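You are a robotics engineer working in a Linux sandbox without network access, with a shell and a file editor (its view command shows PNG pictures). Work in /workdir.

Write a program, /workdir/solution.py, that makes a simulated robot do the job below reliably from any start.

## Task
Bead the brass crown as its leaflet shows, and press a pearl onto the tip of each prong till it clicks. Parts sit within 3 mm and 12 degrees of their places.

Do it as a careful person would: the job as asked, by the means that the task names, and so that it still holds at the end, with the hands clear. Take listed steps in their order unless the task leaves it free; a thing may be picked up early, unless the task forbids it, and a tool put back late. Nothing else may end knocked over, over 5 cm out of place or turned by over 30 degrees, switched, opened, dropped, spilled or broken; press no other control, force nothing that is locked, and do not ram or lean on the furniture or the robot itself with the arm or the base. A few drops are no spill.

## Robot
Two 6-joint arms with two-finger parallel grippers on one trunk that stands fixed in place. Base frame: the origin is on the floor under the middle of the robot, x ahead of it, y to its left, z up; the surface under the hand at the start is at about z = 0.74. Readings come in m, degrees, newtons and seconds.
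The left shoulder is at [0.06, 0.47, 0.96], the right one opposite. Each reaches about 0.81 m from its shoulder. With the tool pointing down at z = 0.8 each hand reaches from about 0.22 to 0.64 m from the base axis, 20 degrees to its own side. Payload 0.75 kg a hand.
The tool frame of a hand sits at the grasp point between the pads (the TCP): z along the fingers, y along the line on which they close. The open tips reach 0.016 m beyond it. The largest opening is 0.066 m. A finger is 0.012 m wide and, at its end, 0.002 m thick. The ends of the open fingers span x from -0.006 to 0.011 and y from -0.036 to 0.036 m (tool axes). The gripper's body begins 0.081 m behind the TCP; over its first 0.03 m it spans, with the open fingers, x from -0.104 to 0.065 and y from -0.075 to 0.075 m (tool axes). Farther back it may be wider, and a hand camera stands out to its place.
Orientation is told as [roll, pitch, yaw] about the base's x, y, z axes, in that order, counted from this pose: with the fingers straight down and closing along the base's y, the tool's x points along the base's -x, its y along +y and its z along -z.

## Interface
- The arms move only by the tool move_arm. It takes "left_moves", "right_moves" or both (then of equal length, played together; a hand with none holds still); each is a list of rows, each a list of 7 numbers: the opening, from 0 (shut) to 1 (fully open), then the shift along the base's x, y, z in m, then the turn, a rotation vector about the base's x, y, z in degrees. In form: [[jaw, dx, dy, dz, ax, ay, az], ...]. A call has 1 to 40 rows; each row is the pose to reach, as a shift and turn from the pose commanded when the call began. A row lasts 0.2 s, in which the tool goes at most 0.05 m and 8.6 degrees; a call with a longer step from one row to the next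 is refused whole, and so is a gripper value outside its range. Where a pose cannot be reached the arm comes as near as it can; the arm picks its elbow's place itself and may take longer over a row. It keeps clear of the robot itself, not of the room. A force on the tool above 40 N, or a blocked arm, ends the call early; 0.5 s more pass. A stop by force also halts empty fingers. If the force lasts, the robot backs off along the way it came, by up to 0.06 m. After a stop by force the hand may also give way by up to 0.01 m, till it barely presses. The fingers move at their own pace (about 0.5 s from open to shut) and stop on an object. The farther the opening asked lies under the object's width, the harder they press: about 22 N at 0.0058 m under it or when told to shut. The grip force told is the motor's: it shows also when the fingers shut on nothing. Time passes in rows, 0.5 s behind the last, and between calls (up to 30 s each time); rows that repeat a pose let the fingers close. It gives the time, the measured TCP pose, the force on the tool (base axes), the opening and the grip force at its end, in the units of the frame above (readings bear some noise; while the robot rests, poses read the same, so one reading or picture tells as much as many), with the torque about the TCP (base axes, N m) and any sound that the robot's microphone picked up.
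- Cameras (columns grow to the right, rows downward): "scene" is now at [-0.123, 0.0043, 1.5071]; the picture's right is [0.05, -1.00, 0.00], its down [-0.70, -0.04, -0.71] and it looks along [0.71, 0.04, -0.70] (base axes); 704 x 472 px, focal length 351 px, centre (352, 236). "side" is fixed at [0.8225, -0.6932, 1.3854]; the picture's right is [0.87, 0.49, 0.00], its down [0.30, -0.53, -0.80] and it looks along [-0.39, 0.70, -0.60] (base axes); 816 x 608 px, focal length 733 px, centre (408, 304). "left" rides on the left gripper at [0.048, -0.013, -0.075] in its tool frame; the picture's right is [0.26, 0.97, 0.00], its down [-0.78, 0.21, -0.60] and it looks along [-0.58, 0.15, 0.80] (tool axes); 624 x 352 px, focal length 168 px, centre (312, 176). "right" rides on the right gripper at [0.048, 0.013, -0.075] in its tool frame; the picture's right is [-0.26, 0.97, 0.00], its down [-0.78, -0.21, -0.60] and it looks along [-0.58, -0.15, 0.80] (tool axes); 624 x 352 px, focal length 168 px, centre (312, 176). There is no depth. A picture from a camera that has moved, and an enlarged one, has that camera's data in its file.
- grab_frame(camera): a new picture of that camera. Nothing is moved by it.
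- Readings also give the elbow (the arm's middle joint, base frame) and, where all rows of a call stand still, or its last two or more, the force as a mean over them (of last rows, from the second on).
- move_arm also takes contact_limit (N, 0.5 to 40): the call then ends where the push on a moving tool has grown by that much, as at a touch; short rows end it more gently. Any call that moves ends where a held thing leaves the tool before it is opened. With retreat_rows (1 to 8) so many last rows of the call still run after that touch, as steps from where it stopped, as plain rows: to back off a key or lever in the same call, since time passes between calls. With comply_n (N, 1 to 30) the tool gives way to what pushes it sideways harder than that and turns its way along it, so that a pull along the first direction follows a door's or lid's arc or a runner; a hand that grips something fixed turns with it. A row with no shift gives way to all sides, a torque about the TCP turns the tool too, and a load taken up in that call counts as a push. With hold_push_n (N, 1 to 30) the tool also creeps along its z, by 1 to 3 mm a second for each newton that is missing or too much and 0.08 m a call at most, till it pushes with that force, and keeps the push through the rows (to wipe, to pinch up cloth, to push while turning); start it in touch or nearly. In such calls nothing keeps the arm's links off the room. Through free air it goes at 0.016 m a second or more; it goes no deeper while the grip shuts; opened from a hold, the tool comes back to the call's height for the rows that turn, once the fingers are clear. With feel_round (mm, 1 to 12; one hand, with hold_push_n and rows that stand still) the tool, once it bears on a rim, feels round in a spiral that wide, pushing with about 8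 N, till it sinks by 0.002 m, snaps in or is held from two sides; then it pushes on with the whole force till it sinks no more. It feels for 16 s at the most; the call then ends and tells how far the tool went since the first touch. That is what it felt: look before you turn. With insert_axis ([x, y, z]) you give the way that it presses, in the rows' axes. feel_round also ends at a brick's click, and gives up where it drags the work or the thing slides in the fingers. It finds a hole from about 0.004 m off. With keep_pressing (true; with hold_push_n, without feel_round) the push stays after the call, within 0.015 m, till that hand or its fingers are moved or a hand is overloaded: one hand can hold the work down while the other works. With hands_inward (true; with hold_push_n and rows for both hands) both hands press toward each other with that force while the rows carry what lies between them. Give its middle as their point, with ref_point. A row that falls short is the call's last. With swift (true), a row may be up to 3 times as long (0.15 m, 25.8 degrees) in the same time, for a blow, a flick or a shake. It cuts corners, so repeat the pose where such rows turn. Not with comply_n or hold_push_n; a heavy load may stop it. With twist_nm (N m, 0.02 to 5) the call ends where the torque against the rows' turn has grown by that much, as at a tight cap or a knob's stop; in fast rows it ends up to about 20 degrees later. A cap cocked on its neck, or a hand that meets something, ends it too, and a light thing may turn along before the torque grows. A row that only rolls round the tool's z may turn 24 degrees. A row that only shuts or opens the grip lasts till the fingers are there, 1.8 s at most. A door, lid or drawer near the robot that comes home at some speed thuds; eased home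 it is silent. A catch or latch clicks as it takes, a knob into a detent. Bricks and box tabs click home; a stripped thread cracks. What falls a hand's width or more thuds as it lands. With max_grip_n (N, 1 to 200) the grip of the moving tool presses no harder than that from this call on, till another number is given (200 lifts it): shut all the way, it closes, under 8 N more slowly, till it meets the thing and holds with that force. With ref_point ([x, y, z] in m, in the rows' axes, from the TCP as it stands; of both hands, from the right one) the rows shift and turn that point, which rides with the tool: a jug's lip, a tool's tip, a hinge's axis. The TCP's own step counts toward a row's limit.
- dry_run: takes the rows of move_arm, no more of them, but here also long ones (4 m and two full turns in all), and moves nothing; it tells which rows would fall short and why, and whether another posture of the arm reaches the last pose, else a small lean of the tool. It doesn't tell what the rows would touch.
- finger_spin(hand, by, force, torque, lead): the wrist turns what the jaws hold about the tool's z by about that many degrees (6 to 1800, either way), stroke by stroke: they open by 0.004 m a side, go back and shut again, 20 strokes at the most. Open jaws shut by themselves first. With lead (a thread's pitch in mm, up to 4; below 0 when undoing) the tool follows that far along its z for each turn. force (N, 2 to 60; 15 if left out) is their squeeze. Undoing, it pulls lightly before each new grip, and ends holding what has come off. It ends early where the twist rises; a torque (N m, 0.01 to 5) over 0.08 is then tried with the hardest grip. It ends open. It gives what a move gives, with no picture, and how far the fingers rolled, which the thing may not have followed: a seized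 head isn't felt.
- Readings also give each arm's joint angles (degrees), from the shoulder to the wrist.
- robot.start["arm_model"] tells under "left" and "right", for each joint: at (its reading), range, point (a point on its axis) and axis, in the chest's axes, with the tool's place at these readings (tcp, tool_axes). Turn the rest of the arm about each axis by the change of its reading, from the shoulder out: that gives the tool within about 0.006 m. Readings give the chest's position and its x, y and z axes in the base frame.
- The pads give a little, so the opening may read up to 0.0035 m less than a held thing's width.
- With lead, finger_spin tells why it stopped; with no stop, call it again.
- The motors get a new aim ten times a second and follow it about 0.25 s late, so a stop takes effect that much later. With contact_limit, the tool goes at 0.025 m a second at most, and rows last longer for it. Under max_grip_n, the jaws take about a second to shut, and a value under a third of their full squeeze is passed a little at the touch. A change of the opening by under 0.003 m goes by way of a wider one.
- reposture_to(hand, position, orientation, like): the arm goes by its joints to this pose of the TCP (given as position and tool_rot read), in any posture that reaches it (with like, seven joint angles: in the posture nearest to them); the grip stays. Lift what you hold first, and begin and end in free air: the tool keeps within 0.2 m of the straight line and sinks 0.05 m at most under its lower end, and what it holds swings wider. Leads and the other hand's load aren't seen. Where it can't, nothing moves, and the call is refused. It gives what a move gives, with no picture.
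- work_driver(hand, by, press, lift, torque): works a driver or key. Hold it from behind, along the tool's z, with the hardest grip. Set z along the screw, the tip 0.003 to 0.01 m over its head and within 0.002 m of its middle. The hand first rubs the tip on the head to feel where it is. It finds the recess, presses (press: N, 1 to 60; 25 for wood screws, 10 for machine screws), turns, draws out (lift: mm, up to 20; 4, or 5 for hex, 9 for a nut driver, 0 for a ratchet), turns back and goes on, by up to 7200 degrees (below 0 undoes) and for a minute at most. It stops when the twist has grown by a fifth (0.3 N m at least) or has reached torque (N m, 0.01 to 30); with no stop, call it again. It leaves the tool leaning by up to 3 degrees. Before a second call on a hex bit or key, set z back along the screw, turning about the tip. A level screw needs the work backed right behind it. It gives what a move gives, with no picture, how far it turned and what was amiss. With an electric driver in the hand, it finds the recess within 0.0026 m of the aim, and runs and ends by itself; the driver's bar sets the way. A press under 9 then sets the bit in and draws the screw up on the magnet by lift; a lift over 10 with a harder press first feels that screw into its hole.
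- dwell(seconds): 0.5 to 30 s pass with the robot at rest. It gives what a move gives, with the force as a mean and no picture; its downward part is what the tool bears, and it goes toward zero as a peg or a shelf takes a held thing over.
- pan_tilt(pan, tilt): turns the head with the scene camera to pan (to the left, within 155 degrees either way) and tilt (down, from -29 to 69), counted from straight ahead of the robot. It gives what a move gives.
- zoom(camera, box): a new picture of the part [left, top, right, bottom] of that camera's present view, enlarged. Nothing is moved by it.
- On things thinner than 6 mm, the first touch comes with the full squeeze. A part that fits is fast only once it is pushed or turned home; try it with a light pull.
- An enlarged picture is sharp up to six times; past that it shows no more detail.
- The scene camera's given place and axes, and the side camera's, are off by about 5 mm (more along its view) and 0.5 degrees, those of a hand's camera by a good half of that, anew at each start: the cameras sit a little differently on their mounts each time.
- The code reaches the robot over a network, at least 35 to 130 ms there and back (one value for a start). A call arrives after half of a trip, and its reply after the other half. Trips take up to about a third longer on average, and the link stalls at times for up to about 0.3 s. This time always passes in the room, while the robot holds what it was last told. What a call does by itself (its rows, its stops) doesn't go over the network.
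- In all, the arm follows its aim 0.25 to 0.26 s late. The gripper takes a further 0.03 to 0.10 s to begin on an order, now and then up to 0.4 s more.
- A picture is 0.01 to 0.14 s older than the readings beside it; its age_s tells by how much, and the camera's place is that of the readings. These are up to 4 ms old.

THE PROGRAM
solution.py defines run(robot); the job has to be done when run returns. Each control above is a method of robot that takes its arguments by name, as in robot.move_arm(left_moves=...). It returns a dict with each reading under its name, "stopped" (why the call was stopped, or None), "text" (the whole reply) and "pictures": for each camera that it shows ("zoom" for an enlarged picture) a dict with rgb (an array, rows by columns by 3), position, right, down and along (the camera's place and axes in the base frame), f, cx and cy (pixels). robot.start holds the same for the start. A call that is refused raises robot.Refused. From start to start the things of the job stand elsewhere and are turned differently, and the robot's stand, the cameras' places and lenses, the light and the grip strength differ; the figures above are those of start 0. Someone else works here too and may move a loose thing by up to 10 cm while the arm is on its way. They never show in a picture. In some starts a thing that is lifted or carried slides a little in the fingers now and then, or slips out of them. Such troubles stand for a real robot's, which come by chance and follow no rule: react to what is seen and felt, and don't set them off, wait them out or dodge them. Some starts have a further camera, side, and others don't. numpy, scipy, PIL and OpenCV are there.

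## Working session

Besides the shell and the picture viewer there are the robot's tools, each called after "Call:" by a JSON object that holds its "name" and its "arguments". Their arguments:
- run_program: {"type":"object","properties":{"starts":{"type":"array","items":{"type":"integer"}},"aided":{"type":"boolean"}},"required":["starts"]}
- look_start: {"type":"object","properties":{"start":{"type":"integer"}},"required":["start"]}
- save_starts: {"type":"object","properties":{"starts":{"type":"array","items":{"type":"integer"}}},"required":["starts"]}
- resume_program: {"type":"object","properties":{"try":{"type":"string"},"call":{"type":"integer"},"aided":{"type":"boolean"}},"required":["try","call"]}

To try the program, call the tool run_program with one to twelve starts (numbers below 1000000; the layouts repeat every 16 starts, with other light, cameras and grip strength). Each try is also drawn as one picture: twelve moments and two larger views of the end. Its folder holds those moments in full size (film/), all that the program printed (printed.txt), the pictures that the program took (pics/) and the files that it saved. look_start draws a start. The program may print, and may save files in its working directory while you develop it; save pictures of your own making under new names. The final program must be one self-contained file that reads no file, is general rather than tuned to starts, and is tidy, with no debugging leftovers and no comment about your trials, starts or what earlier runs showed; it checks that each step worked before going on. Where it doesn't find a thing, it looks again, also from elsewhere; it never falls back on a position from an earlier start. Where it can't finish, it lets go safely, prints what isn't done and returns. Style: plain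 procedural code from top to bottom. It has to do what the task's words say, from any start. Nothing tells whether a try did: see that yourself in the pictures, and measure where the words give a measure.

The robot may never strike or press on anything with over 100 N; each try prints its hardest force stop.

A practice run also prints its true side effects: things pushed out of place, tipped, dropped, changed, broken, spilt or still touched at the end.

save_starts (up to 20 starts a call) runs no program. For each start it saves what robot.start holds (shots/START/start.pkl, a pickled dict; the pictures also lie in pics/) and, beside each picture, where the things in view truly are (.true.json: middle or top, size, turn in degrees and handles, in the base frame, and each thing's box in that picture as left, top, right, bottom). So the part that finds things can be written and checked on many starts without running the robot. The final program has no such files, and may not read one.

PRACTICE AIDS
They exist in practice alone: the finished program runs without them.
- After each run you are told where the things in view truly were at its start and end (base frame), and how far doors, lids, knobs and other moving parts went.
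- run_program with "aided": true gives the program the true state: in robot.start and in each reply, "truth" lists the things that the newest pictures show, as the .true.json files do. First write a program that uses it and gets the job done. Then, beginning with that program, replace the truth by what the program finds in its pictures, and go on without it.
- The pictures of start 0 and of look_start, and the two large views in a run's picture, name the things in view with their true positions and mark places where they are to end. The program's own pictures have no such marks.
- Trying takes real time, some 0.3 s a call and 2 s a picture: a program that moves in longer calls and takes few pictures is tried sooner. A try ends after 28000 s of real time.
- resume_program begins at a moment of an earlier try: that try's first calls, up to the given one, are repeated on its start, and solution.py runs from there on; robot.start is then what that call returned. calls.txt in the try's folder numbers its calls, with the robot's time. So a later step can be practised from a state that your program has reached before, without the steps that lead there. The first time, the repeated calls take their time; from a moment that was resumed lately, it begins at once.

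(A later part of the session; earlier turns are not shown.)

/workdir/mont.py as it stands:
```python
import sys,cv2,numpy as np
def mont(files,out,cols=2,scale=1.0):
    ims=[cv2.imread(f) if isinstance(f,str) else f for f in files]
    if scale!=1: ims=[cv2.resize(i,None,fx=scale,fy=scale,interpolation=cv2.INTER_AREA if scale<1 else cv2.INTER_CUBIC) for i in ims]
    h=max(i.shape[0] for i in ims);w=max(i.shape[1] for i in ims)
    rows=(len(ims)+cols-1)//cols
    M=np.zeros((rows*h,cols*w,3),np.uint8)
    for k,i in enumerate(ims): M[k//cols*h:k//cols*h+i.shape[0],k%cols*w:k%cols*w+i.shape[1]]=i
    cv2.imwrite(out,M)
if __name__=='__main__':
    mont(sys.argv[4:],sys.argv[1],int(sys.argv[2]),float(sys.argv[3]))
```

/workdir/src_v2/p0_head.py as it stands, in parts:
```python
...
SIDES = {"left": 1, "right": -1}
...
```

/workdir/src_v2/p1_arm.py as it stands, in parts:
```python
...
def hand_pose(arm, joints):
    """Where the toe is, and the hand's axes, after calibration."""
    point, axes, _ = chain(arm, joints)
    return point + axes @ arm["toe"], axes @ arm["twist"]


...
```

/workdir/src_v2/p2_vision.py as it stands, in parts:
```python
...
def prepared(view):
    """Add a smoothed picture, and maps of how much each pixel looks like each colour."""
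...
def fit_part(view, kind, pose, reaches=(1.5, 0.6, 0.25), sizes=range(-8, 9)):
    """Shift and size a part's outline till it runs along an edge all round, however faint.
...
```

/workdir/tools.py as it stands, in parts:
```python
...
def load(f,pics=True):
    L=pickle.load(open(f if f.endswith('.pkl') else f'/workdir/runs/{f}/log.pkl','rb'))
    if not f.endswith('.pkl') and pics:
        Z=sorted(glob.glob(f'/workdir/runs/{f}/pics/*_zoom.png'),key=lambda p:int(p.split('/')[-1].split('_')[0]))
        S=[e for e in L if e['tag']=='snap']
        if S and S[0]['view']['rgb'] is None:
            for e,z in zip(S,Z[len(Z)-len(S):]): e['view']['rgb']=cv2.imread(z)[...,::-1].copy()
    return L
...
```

```bash
cd /workdir; cat > t27.py <<'E'
from tools import *
import sys
for r in sys.argv[1:]:
    L=load(r,False);out=[];n=0;T=None
    H=[(e['n'],e['r']['heard']) for e in L if e['tag']=='call' and e['r'].get('heard')]
    for i,e in enumerate(L):
        if e['tag']=='plan': P=e['plan'];first=True;tl=[]
        if e['tag']=='crownfit' and e['pose'] is not None: cr=e['pose']
        if e['tag']=='call' and e['r'].get('truth'):
            T=e['r']['truth'];n=e['n']
            for h in SIDES:
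                if h+'_moves' in e['kw']: p=np.array(e['r'][h+'_position'])
        if e['tag']=='say' and e['text'].split()[1] in('gap','aligned','lowered','see') and P['part']['kind']=='pearl':
            t=min([t for t in T if t['name']=='pearl'],key=lambda t:np.linalg.norm(np.array(t['centre'])-p),default=None)
            if t: tl.append(e['text'].split()[1][0]+str(t['tilt']))
        if e['tag']=='say' and e['text'].split()[1] in('pressed','clicked') and first:
            first=False;out.append('%d:p%d t%d/%s %s'%(n,P['prong'],P['take']['tilt'],''.join(tl[-4:]),'OK' if 'snap' in e['text'] or 'clicked' in e['text'] else 'NO'))
    print(r[-2:],' | '.join(out));print('    heard',[h for h in H if h[1]!='snap'],[h[0] for h in H],'end tilts',[(t['centre'][2],t['tilt']) for t in T if t['name']=='pearl'])
E
python3 t27.py $(ls runs | grep ^016)
```

```text
17 276:p3 t38/s0g1a2l2 OK | 299:p4 t38/s0g1a2l2 OK | 325:p5 t38/s0g0a1l1 OK | 349:p6 t38/s0g0a1l1 OK | 371:p0 t38/s0g1a1l1 OK | 414:p1 t38/s0g0a1l1 OK | 466:p2 t38/s0g0a1l1 NO
    heard [] [276, 299, 325, 349, 371, 414, 467] end tilts [(0.809, 0), (0.805, 0), (0.805, 0), (0.805, 0), (0.835, 0), (0.805, 0), (0.809, 0)]
18 314:p3 t38/s0s0g1a1 OK | 355:p4 t38/s0g0a3l3 OK | 379:p5 t38/s0g2a2l2 OK | 404:p6 t38/s0g0a10l10 NO | 452:p0 t38/s0g0a2l2 OK | 506:p1 t38/g1a2l2l2 NO | 552:p2 t38/s0g0a3l3 NO
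    heard [] [314, 355, 379, 452, 507, 553] end tilts [(0.804, 13), (0.805, 0), (0.805, 0), (0.809, 0), (0.835, 0), (0.805, 0), (0.809, 0)]
19 283:p3 t38/s0g0a1l1 OK | 303:p4 t38/s0g0a0l0 OK | 326:p5 t38/s0g1a1l1 OK | 351:p6 t34/s0g1a0l1 OK | 373:p0 t38/s0g0a1l1 OK | 415:p1 t38/s0g1a0l0 OK | 449:p2 t38/s0g1a1l1 OK
    heard [] [283, 303, 326, 351, 373, 415, 449] end tilts [(0.805, 0), (0.805, 0), (0.835, 0), (0.805, 0), (0.805, 0), (0.809, 0), (0.809, 0)]
20 309:p3 t38/s0s0g0a0 OK | 331:p4 t38/s0g1a1l1 OK | 354:p5 t38/s0g0a1l1 OK | 374:p6 t38/s0g1a1l1 OK | 407:p0 t38/s0g0a3l2 OK | 434:p1 t38/s0g1a1l1 OK | 477:p2 t38/s0g1a3l3 OK
    heard [] [309, 331, 354, 374, 407, 434, 477] end tilts [(0.805, 0), (0.805, 0), (0.805, 0), (0.835, 0), (0.809, 0), (0.809, 0), (0.805, 0)]
22 299:p3 t38/s0g0a2l2 OK | 318:p4 t38/s0g1a1l1 OK | 339:p5 t38/s0g0a4l4 OK | 358:p6 t38/s0g1a1l1 OK | 380:p0 t38/s0g2a2l2 OK | 425:p1 t38/s0g1a1l2 OK | 462:p2 t38/s0g1a1l1 NO
    heard [] [299, 318, 339, 358, 380, 425, 463] end tilts [(0.805, 0), (0.835, 0), (0.805, 0), (0.809, 0), (0.805, 0), (0.805, 0), (0.809, 0)]
23 349:p3 t38/s0g1a0l0 OK | 375:p4 t38/s0g1a3l3 OK | 398:p5 t38/s0g1a2l2 OK | 434:p0 t38/s0g1a4l3 OK | 459:p1 t38/s0g1a4l4 OK | 483:p2 t42/s0g0a10l10 NO | 514:p6 t34/s0g2a4l4 OK
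    heard [] [349, 375, 398, 434, 459, 514] end tilts [(0.809, 0), (0.805, 0), (0.805, 0), (0.805, 0), (0.805, 0), (0.835, 0), (0.808, 13)]
24 303:p3 t38/s0g0a1l1 OK | 328:p4 t38/s0g0a1l1 OK | 358:p5 t38/s0g0a1l1 OK | 384:p6 t38/s0g1a1l1 OK | 431:p0 t38/s0g0a3l3 OK | 470:p1 t38/s0g0a1l1 NO | 517:p2 t38/s0g1a1l1 OK
    heard [] [303, 328, 358, 384, 431, 471, 517] end tilts [(0.835, 0), (0.805, 0), (0.805, 0), (0.809, 0), (0.805, 0), (0.809, 0), (0.805, 0)]
25 330:p3 t38/s0g1a1l1 OK | 351:p4 t38/s0g0a1l1 OK | 377:p5 t38/s0g0a3l2 OK | 400:p6 t38/s0g1a1l1 OK | 444:p0 t38/g1a2l2l2 OK | 487:p1 t38/s0g1a3l3 NO | 526:p2 t38/s0g0a1l1 OK
    heard [] [330, 351, 377, 400, 444, 488, 526] end tilts [(0.809, 0), (0.805, 0), (0.805, 0), (0.805, 0), (0.809, 0), (0.805, 0), (0.835, 0)]
27 315:p3 t38/s0g1a2l2 OK | 335:p4 t38/s0g0a1l1 OK | 358:p5 t38/s0g1a1l1 OK | 379:p6 t38/s0g1a6l6 NO | 409:p0 t38/s0g0a2l2 OK | 454:p1 t38/s0g1a2l2 OK | 501:p2 t38/s0g1a1l1 OK
    heard [] [315, 335, 358, 409, 454, 501] end tilts [(0.805, 0), (0.805, 0), (0.809, 0), (0.835, 0), (0.809, 0), (0.804, 12), (0.805, 0)]
28 294:p3 t38/s0g1a9l9 NO | 323:p4 t38/s0g1a1l2 OK | 349:p5 t38/s0g0a2l2 OK | 370:p6 t38/s0g3a1l1 OK | 394:p0 t38/s0g1a1l1 OK | 434:p1 t38/s0g1a1l1 OK | 477:p2 t38/s0g1a1l1 OK
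    heard [] [323, 349, 370, 394, 434, 477] end tilts [(0.805, 0), (0.835, 14), (0.809, 0), (0.805, 0), (0.805, 0), (0.809, 0), (0.805, 0)]
29 293:p3 t38/s0g0a0l0 OK | 315:p4 t38/s0g1a1l1 OK | 338:p5 t38/s0g1a0l0 OK | 359:p6 t38/s0g0a1l1 OK | 398:p0 t38/s0g1a0l0 OK | 441:p1 t38/s0g0a2l2 OK | 480:p2 t38/s0g1a1l1 OK
    heard [] [293, 315, 338, 359, 398, 441, 480] end tilts [(0.809, 0), (0.805, 0), (0.805, 0), (0.805, 0), (0.805, 0), (0.835, 0), (0.809, 0)]
31 315:p3 t38/s0g1a0l1 OK | 332:p4 t38/s0g1a1l1 OK | 352:p5 t38/s0g0a1l1 OK | 384:p6 t38/g2a2l2l2 OK | 422:p0 t38/s0g1a1l1 OK | 463:p1 t38/s0g1a1l2 OK | 502:p2 t38/s0g1a1l1 OK
    heard [] [315, 332, 352, 384, 422, 463, 502] end tilts [(0.805, 0), (0.809, 0), (0.805, 0), (0.805, 0), (0.805, 0), (0.809, 0), (0.835, 0)]
```

```bash
cd /workdir; cat > t28.py <<'E'
# tilt and shift of held parts between grip, close-up and the first look at the crown
from tools import *
import sys
rows=[]
for r in sys.argv[1:]:
    L=load(r);out=[]
    for i,e in enumerate(L):
        if e['tag']=='plan': P=e['plan'];tl=[];cu=None;kind=P['part']['kind'];sh=[]
        if e['tag']=='snap': s=e
        if e['tag']=='call' and e['r'].get('truth'):
            T=e['r']['truth'];n=e['n']
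            for h in SIDES:
                if h+'_moves' in e['kw']: p=np.array(e['r'][h+'_position']);gap=e['r'][h+'_finger_gap'];gf=e['r'][h+'_grip_force']
        def tilt():
            t=min([t for t in T if t['name'].split()[0]==kind],key=lambda t:np.linalg.norm(np.array(t['centre'])-p),default=None)
            return t['tilt'] if t else -1
        if e['tag']=='say' and e['text'].split()[1]=='gap': t0=tilt();g0=gap
        if e['tag']=='closeup':
            v=prepared(dict(s['view']));toe,ax=hand_pose(s['arm'],s['arm']['now']);h0=e['held']*[1,0,1]
            pp,share=fit_part(v,kind,(np.eye(3),toe+ax@h0),(3,1,.3),(0,));cu=ax.T@(pp[1]-toe);t1=tilt();n1=n
        if e['tag']=='track' and cu is not None:
            toe,ax=hand_pose(s['arm'],s['arm']['now']);h=ax.T@(e['foot']-toe)
            rows.append((r[-2:],n1,kind,t0,t1,tilt(),(cu-h0)*1000,(h-cu)*1000,share,(gap-g0)*1000,gf,h0*1000));cu=None
pickle.dump(rows,open('slides.pkl','wb'))
for q in rows:
    if max(q[4:6])>=3 or abs(q[7][0])>.5 or abs(q[6][0])>1.5: print(q[0],q[1],'%-6s'%q[2],'tilt',q[3:6],'lift',q[6].round(1),'travel',q[7].round(1),'share %.2f gap %.1f grip %.0f'%q[8:11],q[11].round(1))
A_=np.array([np.r_[q[6],q[7]] for q in rows if max(q[4:6])<3]);print(len(rows),A_.mean(0),A_.std(0))
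E
python3 t28.py $(ls runs | grep ^016)
```

```text
18 28 red    tilt (180, 179, 178) lift [-0.3 -0.2 -0.2] travel [0.1 0.1 0.1] share 0.35 gap -0.1 grip 32 [0.5 0.  1.4]
18 62 blue   tilt (0, 1, 5) lift [0.9 0.8 0.5] travel [-0.  -0.6  0.1] share 0.41 gap 0.0 grip 32 [0.8 0.  1.3]
18 197 red    tilt (180, 180, 179) lift [0.  0.1 0. ] travel [-0. -0. -0.] share 0.53 gap 0.0 grip 33 [0.8 0.  1.9]
18 346 pearl  tilt (0, 1, 4) lift [-0.1  0.2 -0. ] travel [-0.2 -0.1 -0.2] share 0.57 gap 0.0 grip 33 [1.  0.  0.8]
18 394 pearl  tilt (0, 0, 9) lift [0.6 0.4 0.5] travel [ 0.  -0.4 -0. ] share 0.51 gap 0.0 grip 33 [1.6 0.  1.6]
20 127 red    tilt (1, 1, 1) lift [-1.8 -0.  -1.3] travel [0.  0.2 0.1] share 0.46 gap 0.0 grip 20 [0.8 0.  1.4]
20 252 red    tilt (3, 4, 3) lift [ 0.4 -0.8  0.4] travel [ 0.2  1.1 -0.1] share 0.33 gap 0.0 grip 20 [-0.2  0.   2.9]
20 420 pearl  tilt (1, 1, 1) lift [-2.7 -0.3 -1.9] travel [-0.   0.1 -0. ] share 0.51 gap 0.0 grip 20 [3.5 0.  2.1]
20 468 pearl  tilt (1, 1, 4) lift [ 0.5 -0.3  0.4] travel [0.1 0.3 0. ] share 0.53 gap 0.0 grip 20 [-0.8 -0.   1.6]
22 52 green  tilt (0, 0, 3) lift [ 0.1 -0.5  0.2] travel [0.2 0.6 0.1] share 0.47 gap 0.0 grip 21 [ 0.9 -0.   0.8]
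22 71 green  tilt (1, 1, 0) lift [-1.7  0.1 -1.2] travel [-0.  -0.1 -0. ] share 0.53 gap 0.0 grip 22 [ 0.9 -0.   1.4]
22 254 yellow tilt (0, 1, 1) lift [-1.8  0.  -1.3] travel [0.1 0.1 0.1] share 0.48 gap 0.0 grip 21 [ 1.5 -0.   1.1]
23 68 green  tilt (6, 6, 4) lift [-1.3 -0.2 -0.9] travel [-0.   0.2 -0.1] share 0.45 gap 0.0 grip 26 [0.5 0.  1.1]
23 424 pearl  tilt (1, 1, 3) lift [-0.  -0.1  0. ] travel [-0.  0. -0.] share 0.54 gap 0.0 grip 26 [ 0.6 -0.   1.1]
23 472 pearl  tilt (0, 0, 7) lift [-1.6 -0.2 -1.1] travel [ 0. -0.  0.] share 0.48 gap 0.1 grip 26 [ 3.1 -0.   2.8]
23 504 pearl  tilt (2, 2, 5) lift [-0.2  0.3 -0.1] travel [ 0.1 -0.1  0. ] share 0.46 gap 0.0 grip 26 [-0.9 -0.   1.8]
24 51 blue   tilt (2, 3, 2) lift [ 0.4 -0.4  0.4] travel [ 0.   0.6 -0.1] share 0.39 gap 0.0 grip 33 [-0.3 -0.   1.2]
24 370 pearl  tilt (1, 1, 3) lift [-0.3 -0.  -0.2] travel [-0.2  0.1 -0.1] share 0.55 gap 0.0 grip 32 [ 1.1 -0.   2.1]
25 167 green  tilt (0, 1, 1) lift [-0.5 -0.  -0.3] travel [ 1.  -0.2  0.7] share 0.47 gap -0.1 grip 30 [ 0.3 -0.   1.4]
27 71 green  tilt (2, 2, 1) lift [-1.9 -0.1 -1.3] travel [0.1 0.  0.1] share 0.48 gap 0.0 grip 33 [1.6 0.  2.4]
27 371 pearl  tilt (1, 1, 7) lift [-0.9 -0.7 -0.8] travel [-0.   0.8  0.2] share 0.55 gap 0.0 grip 33 [ 2.4 -0.   1.3]
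28 146 blue   tilt (2, 2, 0) lift [-1.8  0.3 -1.3] travel [ 0.1 -0.2  0.1] share 0.42 gap 0.0 grip 26 [ 0.4 -0.   2.3]
28 222 red    tilt (0, 1, 3) lift [-0.3  0.4 -0.3] travel [ 0.3 -0.4  0.3] share 0.41 gap 0.0 grip 26 [-0.8 -0.   2.1]
28 281 pearl  tilt (1, 1, 8) lift [-0.1 -0.8 -0.2] travel [-0.   0.9  0.2] share 0.54 gap 0.0 grip 26 [ 0.9 -0.   1.9]
28 361 pearl  tilt (3, 3, 1) lift [-1.6  0.4 -1.1] travel [-0.2 -0.1 -0.2] share 0.61 gap 0.0 grip 26 [ 1.  -0.   1.1]
29 89 red    tilt (0, 0, 1) lift [-0.6 -0.1 -0.4] travel [1.1 0.  0.8] share 0.42 gap -0.1 grip 34 [1.1 0.  1.4]
192 [-0.4206 -0.007  -0.2968  0.0438  0.0247  0.0292] [0.4877 0.1422 0.3503 0.1627 0.1531 0.1112]
```

```bash
cd /workdir; python3 - <<'E'
from tools import *
R=load('slides.pkl')
P=[(round((q[11]+q[6]+q[7])[0],1),round((q[11]+q[6]+q[7])[2],1),q[5],q[0]) for q in R if q[2]=='pearl']
print(sorted(P))
P=[(round((q[11]+q[6]+q[7])[0],1),round((q[11]+q[6]+q[7])[2],1),q[5]%178,q[0]) for q in R if q[2]!='pearl']
print(sorted(P)[-25:])
E
python3 t16.py 016_start28 276 293 pearl | cut -c1-150 | grep -v "0.747\]\|0.753\]"
```

```text
[(np.float64(-1.7), np.float64(0.7), 0, '29'), (np.float64(-1.4), np.float64(1.2), 1, '20'), (np.float64(-1.3), np.float64(-0.0), 1, '22'), (np.float64(-1.2), np.float64(1.2), 2, '27'), (np.float64(-1.1), np.float64(-0.1), 0, '27'), (np.float64(-1.1), np.float64(0.7), 1, '19'), (np.float64(-1.0), np.float64(0.4), 1, '27'), (np.float64(-1.0), np.float64(1.3), 2, '23'), (np.float64(-1.0), np.float64(1.7), 5, '23'), (np.float64(-0.9), np.float64(0.6), 2, '23'), (np.float64(-0.9), np.float64(0.7), 0, '19'), (np.float64(-0.9), np.float64(0.9), 0, '28'), (np.float64(-0.8), np.float64(-0.2), 1, '28'), (np.float64(-0.8), np.float64(1.5), 1, '20'), (np.float64(-0.8), np.float64(1.6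), 0, '20'), (np.float64(-0.7), np.float64(0.5), 0, '18'), (np.float64(-0.7), np.float64(0.7), 1, '17'), (np.float64(-0.7), np.float64(0.8), 1, '23'), (np.float64(-0.6), np.float64(0.0), 2, '18'), (np.float64(-0.6), np.float64(1.1), 0, '25'), (np.float64(-0.6), np.float64(1.1), 1, '29'), (np.float64(-0.6), np.float64(2.3), 1, '24'), (np.float64(-0.5), np.float64(0.1), 1, '17'), (np.float64(-0.5), np.float64(0.5), 0, '31'), (np.float64(-0.5), np.float64(0.9), 1, '29'), (np.float64(-0.4), np.float64(0.8), 1, '31'), (np.float64(-0.4), np.float64(2.5), 1, '19'), (np.float64(-0.3), np.float64(0.7), 1, '28'), (np.float64(-0.3), np.float64(1.1), 1, '27'), (np.float64(-0.3), np.float64(1.8), 1, '19'), (np.float64(-0.3), np.float64(2.1), 1, '22'), (np.float64(-0.3), np.float64(2.3), 2, '19'), (np.float64(-0.2), np.float64(0.6), 1, '22'), (np.float64(-0.2), np.float64(0.7), 1, '17'), (np.float64(-0.2), np.float64(0.9), 1, '20'), (np.float64(-0.2), np.float64(1.0), 1, '29'), (np.float64(-0.2), np.float64(1.3), 0, '19'), (np.float64(-0.2), np.float64(2.1), 4, '20'), (np.float64(-0.1), np.float64(0.9), 2, '25'), (np.float64(-0.1), np.float64(1.4), 1, '24'), (np.float64(-0.1), np.float64(1.5), 2, '31'), (np.float64(-0.1), np.float64(1.6), 1, '29'), (np.float64(-0.1), np.float64(1.8), 1, '17'), (np.float64(-0.1), np.float64(1.8), 1, '25'), (np.float64(-0.0), np.float64(-0.1), 1, '27'), (np.float64(-0.0), np.float64(1.1), 0, '20'), (np.float64(0.0), np.float64(1.3), 2, '24'), (np.float64(0.0), np.float64(1.6), 0, '25'), (np.float64(0.0), np.float64(1.9), 2, '22'), (np.float64(0.1), np.float64(-0.1), 0, '23'), (np.float64(0.1), np.float64(0.9), 1, '24'), (np.float64(0.2), np.float64(0.5), 1, '24'), (np.float64(0.2), np.float64(0.5), 1, '28'), (np.float64(0.2), np.float64(1.1), 0, '31'),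 (np.float64(0.2), np.float64(1.1), 1, '17'), (np.float64(0.2), np.float64(1.4), 0, '17'), (np.float64(0.2), np.float64(1.9), 1, '18'), (np.float64(0.3), np.float64(0.3), 1, '18'), (np.float64(0.3), np.float64(0.8), 1, '31'), (np.float64(0.3), np.float64(1.7), 2, '28'), (np.float64(0.4), np.float64(1.5), 1, '17'), (np.float64(0.4), np.float64(1.6), 2, '19'), (np.float64(0.5), np.float64(0.3), 2, '22'), (np.float64(0.5), np.float64(1.0), 1, '22'), (np.float64(0.5), np.float64(1.3), 1, '18'), (np.float64(0.5), np.float64(1.3), 2, '31'), (np.float64(0.6), np.float64(1.1), 3, '23'), (np.float64(0.6), np.float64(1.4), 0, '29'), (np.float64(0.6), np.float64(1.7), 3, '24'), (np.float64(0.7), np.float64(0.6), 4, '18'), (np.float64(0.8), np.float64(0.2), 1, '20'), (np.float64(0.8), np.float64(0.6), 1, '25'), (np.float64(0.8), np.float64(0.7), 2, '27'), (np.float64(0.8), np.float64(1.8), 1, '28'), (np.float64(0.8), np.float64(1.9), 8, '28'), (np.float64(0.9), np.float64(1.0), 2, '22'), (np.float64(0.9), np.float64(1.4), 1, '29'), (np.float64(0.9), np.float64(2.2), 2, '24'), (np.float64(1.1), np.float64(1.0), 1, '25'), (np.float64(1.2), np.float64(1.4), 1, '25'), (np.float64(1.4), np.float64(1.5), 0, '31'), (np.float64(1.5), np.float64(0.7), 7, '27'), (np.float64(1.6), np.float64(1.7), 7, '23'), (np.float64(2.3), np.float64(2.1), 9, '18')]
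[(np.float64(0.5), np.float64(1.0), 0, '31'), (np.float64(0.5), np.float64(1.7), 2, '28'), (np.float64(0.5), np.float64(1.9), 1, '19'), (np.float64(0.6), np.float64(0.8), 1, '23'), (np.float64(0.6), np.float64(1.3), 1, '17'), (np.float64(0.6), np.float64(1.3), 1, '20'), (np.float64(0.7), np.float64(0.8), 1, '25'), (np.float64(0.7), np.float64(2.2), 1, '25'), (np.float64(0.8), np.float64(0.6), 0, '20'), (np.float64(0.8), np.float64(1.1), 1, '19'), (np.float64(0.8), np.float64(1.2), 1, '29'), (np.float64(0.8), np.float64(1.8), 1, '25'), (np.float64(0.8), np.float64(1.9), 1, '18'), (np.float64(0.9), np.float64(0.2), 1, '29'), (np.float64(0.9), np.float64(0.7), 1, '28'), (np.float64(0.9), np.float64(1.2), 1, '28'), (np.float64(0.9), np.float64(1.4), 0, '25'), (np.float64(0.9), np.float64(2.1), 0, '25'), (np.float64(1.0), np.float64(1.8), 2, '23'), (np.float64(1.2), np.float64(1.0), 3, '22'), (np.float64(1.2), np.float64(1.4), 1, '27'), (np.float64(1.4), np.float64(0.7), 0, '17'), (np.float64(1.6), np.float64(0.9), 0, '27'), (np.float64(1.6), np.float64(1.8), 1, '29'), (np.float64(1.7), np.float64(1.9), 5, '18')]
276 move right t514.1 rows4 p[ 571.8 -460.2  763.6] F[-0.3, 0.4, -2.0] g30.8  
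        pearl [0.57, -0.29, 0.746] tilt 0
277 move right t515.5 rows3 p[ 572.4 -461.5  764.5] F[-0.7, -0.3, 2.5] g30.9  
278 move right t516.7 rows3 p[ 572.8 -462.7  764.8] F[-0.4, 1.6, -3.1] g30.9  
   >> before grip [-0.3 -0.9 -0.9]
279 move right t518.1 rows4 p[ 572.7 -463.   764.8] F[-1.6, -0.4, 0.6] g13.9  
        pearl [0.578, -0.458, 0.748] tilt 1
   >> gap 0.0139
280 move right t519.9 rows6 p[ 571.9 -463.5  779.1] F[7.6, 0.6, -8.9] g13.9  
        pearl [0.577, -0.459, 0.762] tilt 1
281 zoom right t0.0  
   travel 0.8500000000000001
282 move right t528.5 rows34 p[486.1 -50.  866.3] F[-0.9, -0.8, 3.8] g13.9  
        pearl [0.49, -0.049, 0.85] tilt 8
283 zoom right t0.0  
   crown [ 0.567  -0.0551  0.7809] 0.91 211
   >> over [-2.4 0.6 8.2] held [0.8 0.1 1.9]
284 move right t530.1 rows3 p[487.2 -49.9 857.9] F[-5.2, -5.9, 3.6] g13.9  
        pearl [0.491, -0.049, 0.842] tilt 9
285 move right t531.3 rows3 p[488.4 -48.  861.1] F[8.6, 9.6, -4.5] g13.9  
        pearl [0.492, -0.047, 0.845] tilt 8
286 move right t532.5 rows3 p[487.1 -48.5 860.3] F[1.3, 1.9, -1.2] g13.9  
        pearl [0.491, -0.047, 0.844] tilt 9
287 move right t533.7 rows3 p[489.  -48.8 861.3] F[3.6, 2.9, -0.4] g13.9  
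        pearl [0.493, -0.048, 0.845] tilt 10
288 move right t534.9 rows3 p[488.4 -48.6 861.3] F[-0.7, -1.2, -0.9] g13.9  
        pearl [0.492, -0.048, 0.845] tilt 9
289 move right t536.3 rows3 p[487.2 -48.5 860.6] F[-5.7, -5.0, -1.2] g13.9  
        pearl [0.491, -0.047, 0.844] tilt 8
290 move right t537.5 rows3 p[487.8 -48.7 861. ] F[1.0, 0.0, -1.3] g13.9  
291 zoom right t0.0  
   crown [ 0.5669 -0.0549  0.7809] 0.9 214
   >> over [0.0 -0.1 3.0] held [0.8 0.2 1.9]
   >> aligned [0.0 -0.1 3.0]
292 move right t539.9 rows6 p[487.4 -48.9 853. ] F[0.8, 1.1, 4.0] g13.9  
        pearl [0.491, -0.048, 0.837] tilt 9
293 zoom right t0.0  
   crown [ 0.5668 -0.0548  0.7811] 0.94 207
   >> lowered [-0.2 0.2 -5.1] held [0.7 0.3 1.9]
```

```bash
cd /workdir && ls && wc -l src/*.py && cat src/p0_head.py src/p1_arm.py
```

```text
a.txt
an1.py
an10.py
an11.py
an12.py
an13.py
an14.py
an2.py
an3.py
an4.py
an5.py
an6.py
an7.py
an8.py
an9.py
b.txt
ba2.pkl
band.pkl
body.py
build.py
cells0.pkl
cells1.pkl
close.pkl
exp.py
expA.py
expB.py
expC.py
expD.py
kin.py
lib.py
mont.py
pics
plot.py
pnp.pkl
runs
shots
slides.pkl
solution.py
src
src_v1
src_v2
start0
t1.py
t10.py
t11.py
t12.py
t13.py
t14.py
t14a.txt
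t14b.txt
t15.py
t16.py
t17.py
t18.py
t19.py
t2.py
t20.py
t21.py
t22.py
t23.py
t24.py
t25.py
t26.py
t27.py
t28.py
t3.py
t4.py
t5.py
t6.py
t7.py
t8.py
t9.py
tiles.pkl
tiles2.pkl
tools.py
vis0.py
   31 src/dev.py
   79 src/p0_head.py
  252 src/p1_arm.py
  336 src/p2_vision.py
   81 src/p3_setup.py
  145 src/p4_survey.py
  190 src/p5_plan.py
  320 src/p6_job.py
 1434 total
"""Thread the crown's beads onto its prongs and press a pearl onto each tip.

Lengths are in metres and joint angles in degrees. A hand's "toe" is the point midway between
the lowest corners of its two fingertips.
"""
import itertools

import cv2
import numpy as np
from scipy.spatial.transform import Rotation

UP = np.array([0.0, 0.0, 1.0])
TABLE = 0.74

# The leaflet's steps: what goes onto which prong, counted from the robot's left
STEPS = (
    dict(enumerate(("blue", "green", "red", "green", "red", "green", "blue"))),
    {3: "red"},
    {3: "yellow"},
    dict.fromkeys(range(7), "pearl"),
)

# The arms and grippers
SIDES = {"left": 1, "right": -1}
TOOL_DOWN = np.diag([-1.0, 1.0, -1.0])
WRIST_TO_TOOL = np.array([[0.0, 0.0, 1.0], [0.0, 1.0, 0.0], [-1.0, 0.0, 0.0]])
JOINT_AXES = (2, 1, 1, 0, 1, 0)
LINKS = np.array([[0, 0, 0], [0.05955, 0, 0.3], [0.3, 0, 0], [0, 0, 0], [0, 0, 0], [0.19974, 0, 0]])
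JOINT_LOW = np.array([-170, -100, 6, -170, -100, -170])
JOINT_HIGH = np.array([170, 67, 174, 170, 120, 170])
STOP_SCATTER = np.array([0.08, 0.08, 0.15, 0.2, 0.13])
LEAST_STEP = np.array([0.2, 0.2, 0.4, 0.25, 0.15])
FULL_GAP = 0.066
TOE = np.array([0.0071, 0.0, 0.0159])
FINGER = np.array([[-0.2, 1.5, 0.4], [0, 0, 0], [-9.8, 0, 0], [8.2, 18.4, -39.6], [-28.5, 5.3, -40],
                   [12, 5.3, -40]]) / 1000
FINGER_EDGES = (((0, 0.012, 0.014), (0, 0.0053, 0.008)), ((0, 0.0082, 0.01), (0.0016, 0.0184, 0.028)),
                ((-0.0098, -0.0285, -0.035), (0.0015, 0.0065, 0.01)))
BODY_EDGES = ((0.02, 0.075, -0.091), (0.02, 0.075, -0.12), (-0.04, 0.075, -0.091), (0.04, 0.03, -0.087),
              (0.058, 0.03, -0.087), (0.058, 0.03, -0.115), (-0.111, 0.03, -0.09))
CROWN_TILTS = (34, 38, 42, 46)
TABLE_TILTS = (10, 16, 22, 28, 34, 40, 46)
PRYING_TILT = 16

# The crown, in its own axes: x away from the tall prong, z up from the tops of the cups
CUP_HEIGHT = 0.042
RING = 0.076
PRONG_ANGLES = np.radians(180 + 27 * np.arange(-3, 4))
CUPS = RING * np.c_[np.cos(PRONG_ANGLES), np.sin(PRONG_ANGLES), np.zeros(7)]
PRONG_LENGTHS = np.array([23, 23, 27, 53, 27, 23, 23]) / 1000
LAST_SLIDE = 0.005
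STAND_RADIUS, STAND_HEIGHT = 0.097, 0.024

# The trays, in their own axes, and the millimetre grid on which the table is mapped
TRAY_HALF = np.array([0.08, 0.1, 0])
TRAY_FLOOR, TRAY_RIM = 0.006, 0.012
TRAY_PINS = {
    "left": [(x, y, 0) for x in (-0.045, 0, 0.045) for y in (-0.0675, -0.0225, 0.0225, 0.0675)],
    "right": [(0.025 if k % 2 == 0 else -0.025, 0.0225 * k, 0) for k in range(-3, 4)],
}
GRID_X, GRID_Y = np.arange(0.4, 0.8, 0.001), np.arange(-0.6, 0.6, 0.001)

# The parts: their radius at heights above their underside, in millimetres
ROUND_BEAD = ([0, 0.3, 0.9, 1.85, 3.1, 4.6, 6.15, 7.7, 9.25, 10.8, 12.3, 13.55, 14.5, 15.1, 15.4],
              [2.8, 4.06, 5.56, 6.57, 7.19, 7.61, 7.83, 7.88, 7.83, 7.61, 7.19, 6.57, 5.56, 4.06, 2.8])
BIG_BEAD = ([0, 0.39, 1.17, 2.33, 3.9, 5.88, 7.8, 9.73, 11.66, 13.58, 15.56, 17.13, 18.29, 19.07, 19.46],
            [3.79, 5.04, 6.59, 7.77, 8.57, 9.09, 9.33, 9.38, 9.33, 9.09, 8.57, 7.77, 6.59, 5.04, 3.79])
PROFILES = {
    "blue": ROUND_BEAD,
    "green": ROUND_BEAD,
    "purple": ROUND_BEAD,
    "red": BIG_BEAD,
    "orange": BIG_BEAD,
    "yellow": ([0, 0.22, 0.67, 1.35, 2.25, 3.37, 4.5, 5.6, 6.7, 7.83, 8.95, 9.85, 10.53, 10.98, 11.2],
               [4.3, 5.1, 6.12, 7.0, 7.68, 8.16, 8.38, 8.42, 8.38, 8.16, 7.68, 7.0, 6.12, 5.1, 4.3]),
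    "pearl": ([0, 0.92, 2.05, 3.35, 4.78, 6.27, 7.76, 9.2, 10.55, 11.72, 12.68, 13.39, 13.83, 13.98],
              [3.98, 5.14, 6.12, 6.86, 7.31, 7.49, 7.37, 6.96, 6.29, 5.34, 4.21, 2.9, 1.48, 0]),
}

# ---------------------------------------------------------------- geometry

def unit(v):
    return v / np.linalg.norm(v, axis=-1, keepdims=True)


def turn(axis, angle):
    """Rotation by an angle in radians about coordinate axis 0, 1 or 2."""
    i, j = (axis + 1) % 3, (axis + 2) % 3
    matrix = np.eye(3)
    matrix[i, i] = matrix[j, j] = np.cos(angle)
    matrix[j, i] = np.sin(angle)
    matrix[i, j] = -matrix[j, i]
    return matrix


def spin(vector):
    return Rotation.from_rotvec(vector).as_matrix()


def spin_between(start, end):
    return Rotation.from_matrix(end @ start.T).as_rotvec()


def leaning(heading, tilt):
    """Axes of a hand that points down, leaning by tilt toward a compass heading."""
    return turn(2, np.radians(heading)) @ turn(1, -np.radians(tilt)) @ TOOL_DOWN


def shoulder(arm):
    return np.array([0.06, 0.47 * arm["side"], 0.96])


def bearing(arm, point):
    offset = point - shoulder(arm)
    return np.degrees(np.arctan2(offset[1], offset[0]))


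def chain(arm, joints):
    """TCP position, tool axes and Jacobian (per degree) in a posture."""
    signs = np.where(np.array(JOINT_AXES) == 1, 1, -arm["side"])
    angles = np.radians(signs * joints - [0, 0, 90, 0, 0, 0])
    point, axes, pivots, hinges = shoulder(arm), np.eye(3), [], []
    for axis, sign, angle, link in zip(JOINT_AXES, signs, angles, LINKS):
        pivots.append(point)
        hinges.append(sign * axes[:, axis])
        axes = axes @ turn(axis, angle)
        point = point + axes @ link
    jacobian = np.hstack([np.cross(hinges, point - np.array(pivots)), hinges]).T
    return point, axes @ WRIST_TO_TOOL, np.radians(jacobian)


def hand_pose(arm, joints):
    """Where the toe is, and the hand's axes, after calibration."""
    point, axes, _ = chain(arm, joints)
    return point + axes @ arm["toe"], axes @ arm["twist"]


def posture(arm, toe, axes):
    """Joint angles that give the hand this pose, or None where it is out of reach."""
    tool = axes @ arm["twist"].T
    wrist = toe - tool @ (arm["toe"] + LINKS[5, 0] * UP) - shoulder(arm)
    out, span = np.hypot(*wrist[:2]), np.linalg.norm(wrist)
    upper, fore = np.linalg.norm(LINKS[1]), LINKS[2, 0]
    if not 0.15 < span < upper + fore - 0.008:
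        return None
    rise = np.arctan2(wrist[2], out) + np.arccos((upper**2 + span**2 - fore**2) / (2 * upper * span))
    lift = np.arctan2(LINKS[1, 2], LINKS[1, 0]) - rise
    droop = -np.arctan2(wrist[2] - upper * np.sin(rise), out - upper * np.cos(rise))
    swing = np.arctan2(wrist[1], wrist[0])
    rest = (turn(2, swing) @ turn(1, droop)).T @ tool @ WRIST_TO_TOOL.T
    roll = (np.arctan2(rest[1, 0], -rest[2, 0]) + np.pi / 2) % np.pi - np.pi / 2
    rest = turn(0, -roll) @ rest
    pitch = np.arctan2(-rest[2, 0], rest[0, 0])
    twirl = np.arctan2(-rest[1, 2], rest[1, 1])
    side = arm["side"]
    joints = np.degrees([-side * swing, lift, droop - lift + np.pi / 2, -side * roll, pitch, -side * twirl])
    return joints if np.all((joints > JOINT_LOW) & (joints < JOINT_HIGH)) else None


def posture_near(arm, joints, toe, axes):
    """The posture next to the given one that brings the toe to a point, about in these axes."""
    weights = np.array([1000, 1000, 1000, 60, 60, 60])
    start = joints
    for _ in range(8):
        now, now_axes = hand_pose(arm, joints)
        error = np.r_[toe - now, spin_between(now_axes, axes)] * weights
        rows = np.vstack([chain(arm, joints)[2] * weights[:, None], 0.06 * np.eye(6)])
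        joints = joints + np.linalg.lstsq(rows, np.r_[error, 0.06 * (start - joints)], rcond=None)[0]
    return joints


def toe_of(arm):
    return hand_pose(arm, arm["now"])[0]


def shifted(arm, joints, shift):
    toe, axes = hand_pose(arm, joints)
    return posture_near(arm, joints, toe + shift, axes)


# ---------------------------------------------------------------- moving the soft arms

def read_pose(reply, name):
    axes = Rotation.from_euler("xyz", reply[name + "_tool_rot"], degrees=True).as_matrix()
    return np.array(reply[name + "_position"]), axes @ TOOL_DOWN


def take_readings(cell, reply):
    """Store a reply's readings; the coarse joint angles are sharpened by the finer pose."""
    weights = np.r_[[12000] * 3, [1150] * 3]
    for name, arm in cell["arms"].items():
        if name + "_position" not in reply:
            continue
        joints = np.delete(reply[name + "_joint angles"], 2)
        point, axes = read_pose(reply, name)
        now, now_axes, jacobian = chain(arm, joints)
        error = np.r_[point - now, spin_between(now_axes, axes)] * weights
        rows = np.vstack([jacobian * weights[:, None], 33 * np.eye(6)])
        arm["now"] = joints + np.linalg.lstsq(rows, np.r_[error, np.zeros(6)], rcond=None)[0]
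        arm["gap"] = reply[name + "_finger_gap"]
    cell["heard"] += " " + str(reply.get("heard") or "")
    cell["reply"] = reply  #dbg


def lead(arm, joints, way):
    """How far a command must lie off a posture to bear the weight and beat friction one way."""
    point, _, jacobian = chain(arm, joints)
    far = (np.hypot(*(point - shoulder(arm))[:2]) - 0.35) / 0.33
    sag = -np.degrees(jacobian[2]) * [0, 0, 1.17, 1.5, 1.5, 0] + [0, 0.5 + 0.85 * far, 0, 0, 0, 0]
    band = np.array([0.17, 0.5 + 0.5 * far, 0.4, 0.3, 0.2, 0.25])
    return band * way - sag


def anchor(cell, arm, joints):
    """Go to a posture by the joints, so that the arm's command is known exactly again."""
    aim = joints + lead(arm, joints, 0)
    point, axes, _ = chain(arm, aim)
    angles = Rotation.from_matrix(axes @ TOOL_DOWN).as_euler("xyz", degrees=True)
    take_readings(cell, cell["robot"].reposture_to(
        hand=arm["name"], position=point.tolist(), orientation=angles.tolist(),
        like=np.insert(aim, 2, 0).tolist()))
    arm["aim"] = aim


def rows_between(arm, start, end, pace, turning):
    """How many rows lie between two postures, at so many metres and radians to a row."""
    (a, a_axes, _), (b, b_axes, _) = chain(arm, start), chain(arm, end)
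    return max(np.linalg.norm(b - a) / pace, np.linalg.norm(spin_between(a_axes, b_axes)) / turning)


def play(cell, arm, aims, jaw=None):
    """Send joint commands as rows. Tells whether all of them were played."""
    arm["jaw"] = arm["jaw"] if jaw is None else jaw
    aims = [aim for a, b in zip([arm["aim"]] + aims, aims)
            for aim in np.linspace(a, b, int(rows_between(arm, a, b, 0.04, 0.12)) + 2)[1:]]
    for first in range(0, len(aims), 40):
        start, start_axes, _ = chain(arm, arm["aim"])
        rows = []
        for aim in aims[first:first + 40]:
            point, axes, _ = chain(arm, aim)
            rows.append(np.r_[arm["jaw"], point - start, np.degrees(spin_between(start_axes, axes))].tolist())
        before = arm["now"], arm["aim"]  #dbg
        reply = cell["robot"].move_arm(**{arm["name"] + "_moves": rows})
        take_readings(cell, reply)
        arm["aim"] = aim
        note("play", hand=arm["name"], before=before, aims=aims[first:first + 40], now=arm["now"])  #dbg
        if reply["stopped"] or "out of reach" in reply["text"]:
            say("stopped:", reply["stopped"], reply["text"][:300])  #dbg
            anchor(cell, arm, arm["now"])
            return False
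    if abs(arm["now"][3] - arm["aim"][3]) > 2.5 + 25 / max(abs(arm["now"][4]), 2):
        say("wrist drift", arm["now"], arm["aim"])  #dbg
        anchor(cell, arm, arm["now"])
    return True


def stretch(arm, start, end, pace):
    """Postures along a smooth joint move, about one pace of the hand apart."""
    length = max(rows_between(arm, start, end, pace, 0.08), np.abs(end - start).max() / 9, abs(end[0] - start[0]) / 2.4)
    steps = np.linspace(0, 1, int(1.15 * length) + 3)
    steps = np.sin(np.pi / 2 * steps)**2
    path = start + np.outer(steps, end - start)
    # The forearm and the hand don't turn against each other while the wrist is straight.
    bent = np.minimum(np.abs(path[1:, 4]), np.abs(path[:-1, 4])).clip(0.01, 8)**2
    bent = np.r_[0, np.cumsum(bent * np.diff(steps))]
    late = (bent / bent[-1] - steps) * (end[3] - start[3])
    return path + np.outer(late, [0, 0, 0, 1, 0, -1])


def move(cell, arm, goals, jaw=None, pace=0.025):
    """Lead the measured joints through these postures."""
    aims, start = [], arm["now"]
    for goal in goals:
        way = np.sign(goal - start) * (np.abs(goal - start) > 0.02)
        aims += [joints + lead(arm, joints, way) for joints in stretch(arm, start, goal, pace)]
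        start = goal
    return play(cell, arm, aims, jaw)


def glide(cell, arm, shift, pace):
    """Shift the hand along a straight line, one pace to a row."""
    count = int(np.linalg.norm(shift) / pace) + 1
    path = [shifted(arm, arm["now"], shift * min(k / count, 1)) for k in range(count + 2)]
    way = np.sign(path[-1] - path[0]) * (np.abs(path[-1] - path[0]) > 0.02)
    return play(cell, arm, [joints + lead(arm, joints, way) for joints in path])


def set_jaw(cell, arm, jaw, rows=3):
    """Open or shut the fingers while every joint rests in the middle of its friction."""
    return play(cell, arm, [arm["now"] + lead(arm, arm["now"], 0)] * rows, jaw)


def nudge(arm, error, measure):
    """The joint step that best removes an error of the toe, given how joints stick and scatter."""
    jacobian = chain(arm, arm["now"])[2][:, :5]
    effect = np.vstack([measure @ jacobian[:3], 14 * jacobian[3:]])
    wanted = np.r_[measure @ error, np.zeros(3)]
    best, best_cost = np.zeros(5), wanted @ wanted
    for used in itertools.product((False, True), repeat=5):
        used = np.array(used)
        if not used.any():
            continue
        step = np.zeros(5)
        step[used] = np.linalg.lstsq(effect[:, used], wanted, rcond=None)[0]
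        real = np.sign(step) * np.maximum(np.abs(step), LEAST_STEP)
        cost = np.sum((effect @ real - wanted)**2) + np.sum((effect * STOP_SCATTER * used)**2)
        if cost < best_cost:
            best, best_cost = step, cost
    if not best.any():
        best = np.linalg.lstsq(effect, wanted, rcond=None)[0]
    return np.r_[best, 0]


def settle(cell, arm, toe, directions, slack, tries=8):
    """Nudge the toe to a point till it is within the slack along each of three directions."""
    measure = directions / np.array(slack)[:, None]
    for attempt in range(tries + 1):
        error = toe - hand_pose(arm, arm["now"])[0]
        note("settle", hand=arm["name"], attempt=attempt, error=directions @ error, slack=slack)  #dbg
        if np.abs(measure @ error).max() <= 1:
            return True
        if attempt == tries or not move(cell, arm, [arm["now"] + nudge(arm, error, measure)]):
            return False


def hand_directions(arm):
    """Rows: level and ahead of the hand, level and along its closing line, and up."""
    across = unit(hand_pose(arm, arm["now"])[1][:, 1] * [1, 1, 0])
    return np.array([np.cross(across, UP), across, UP])
```

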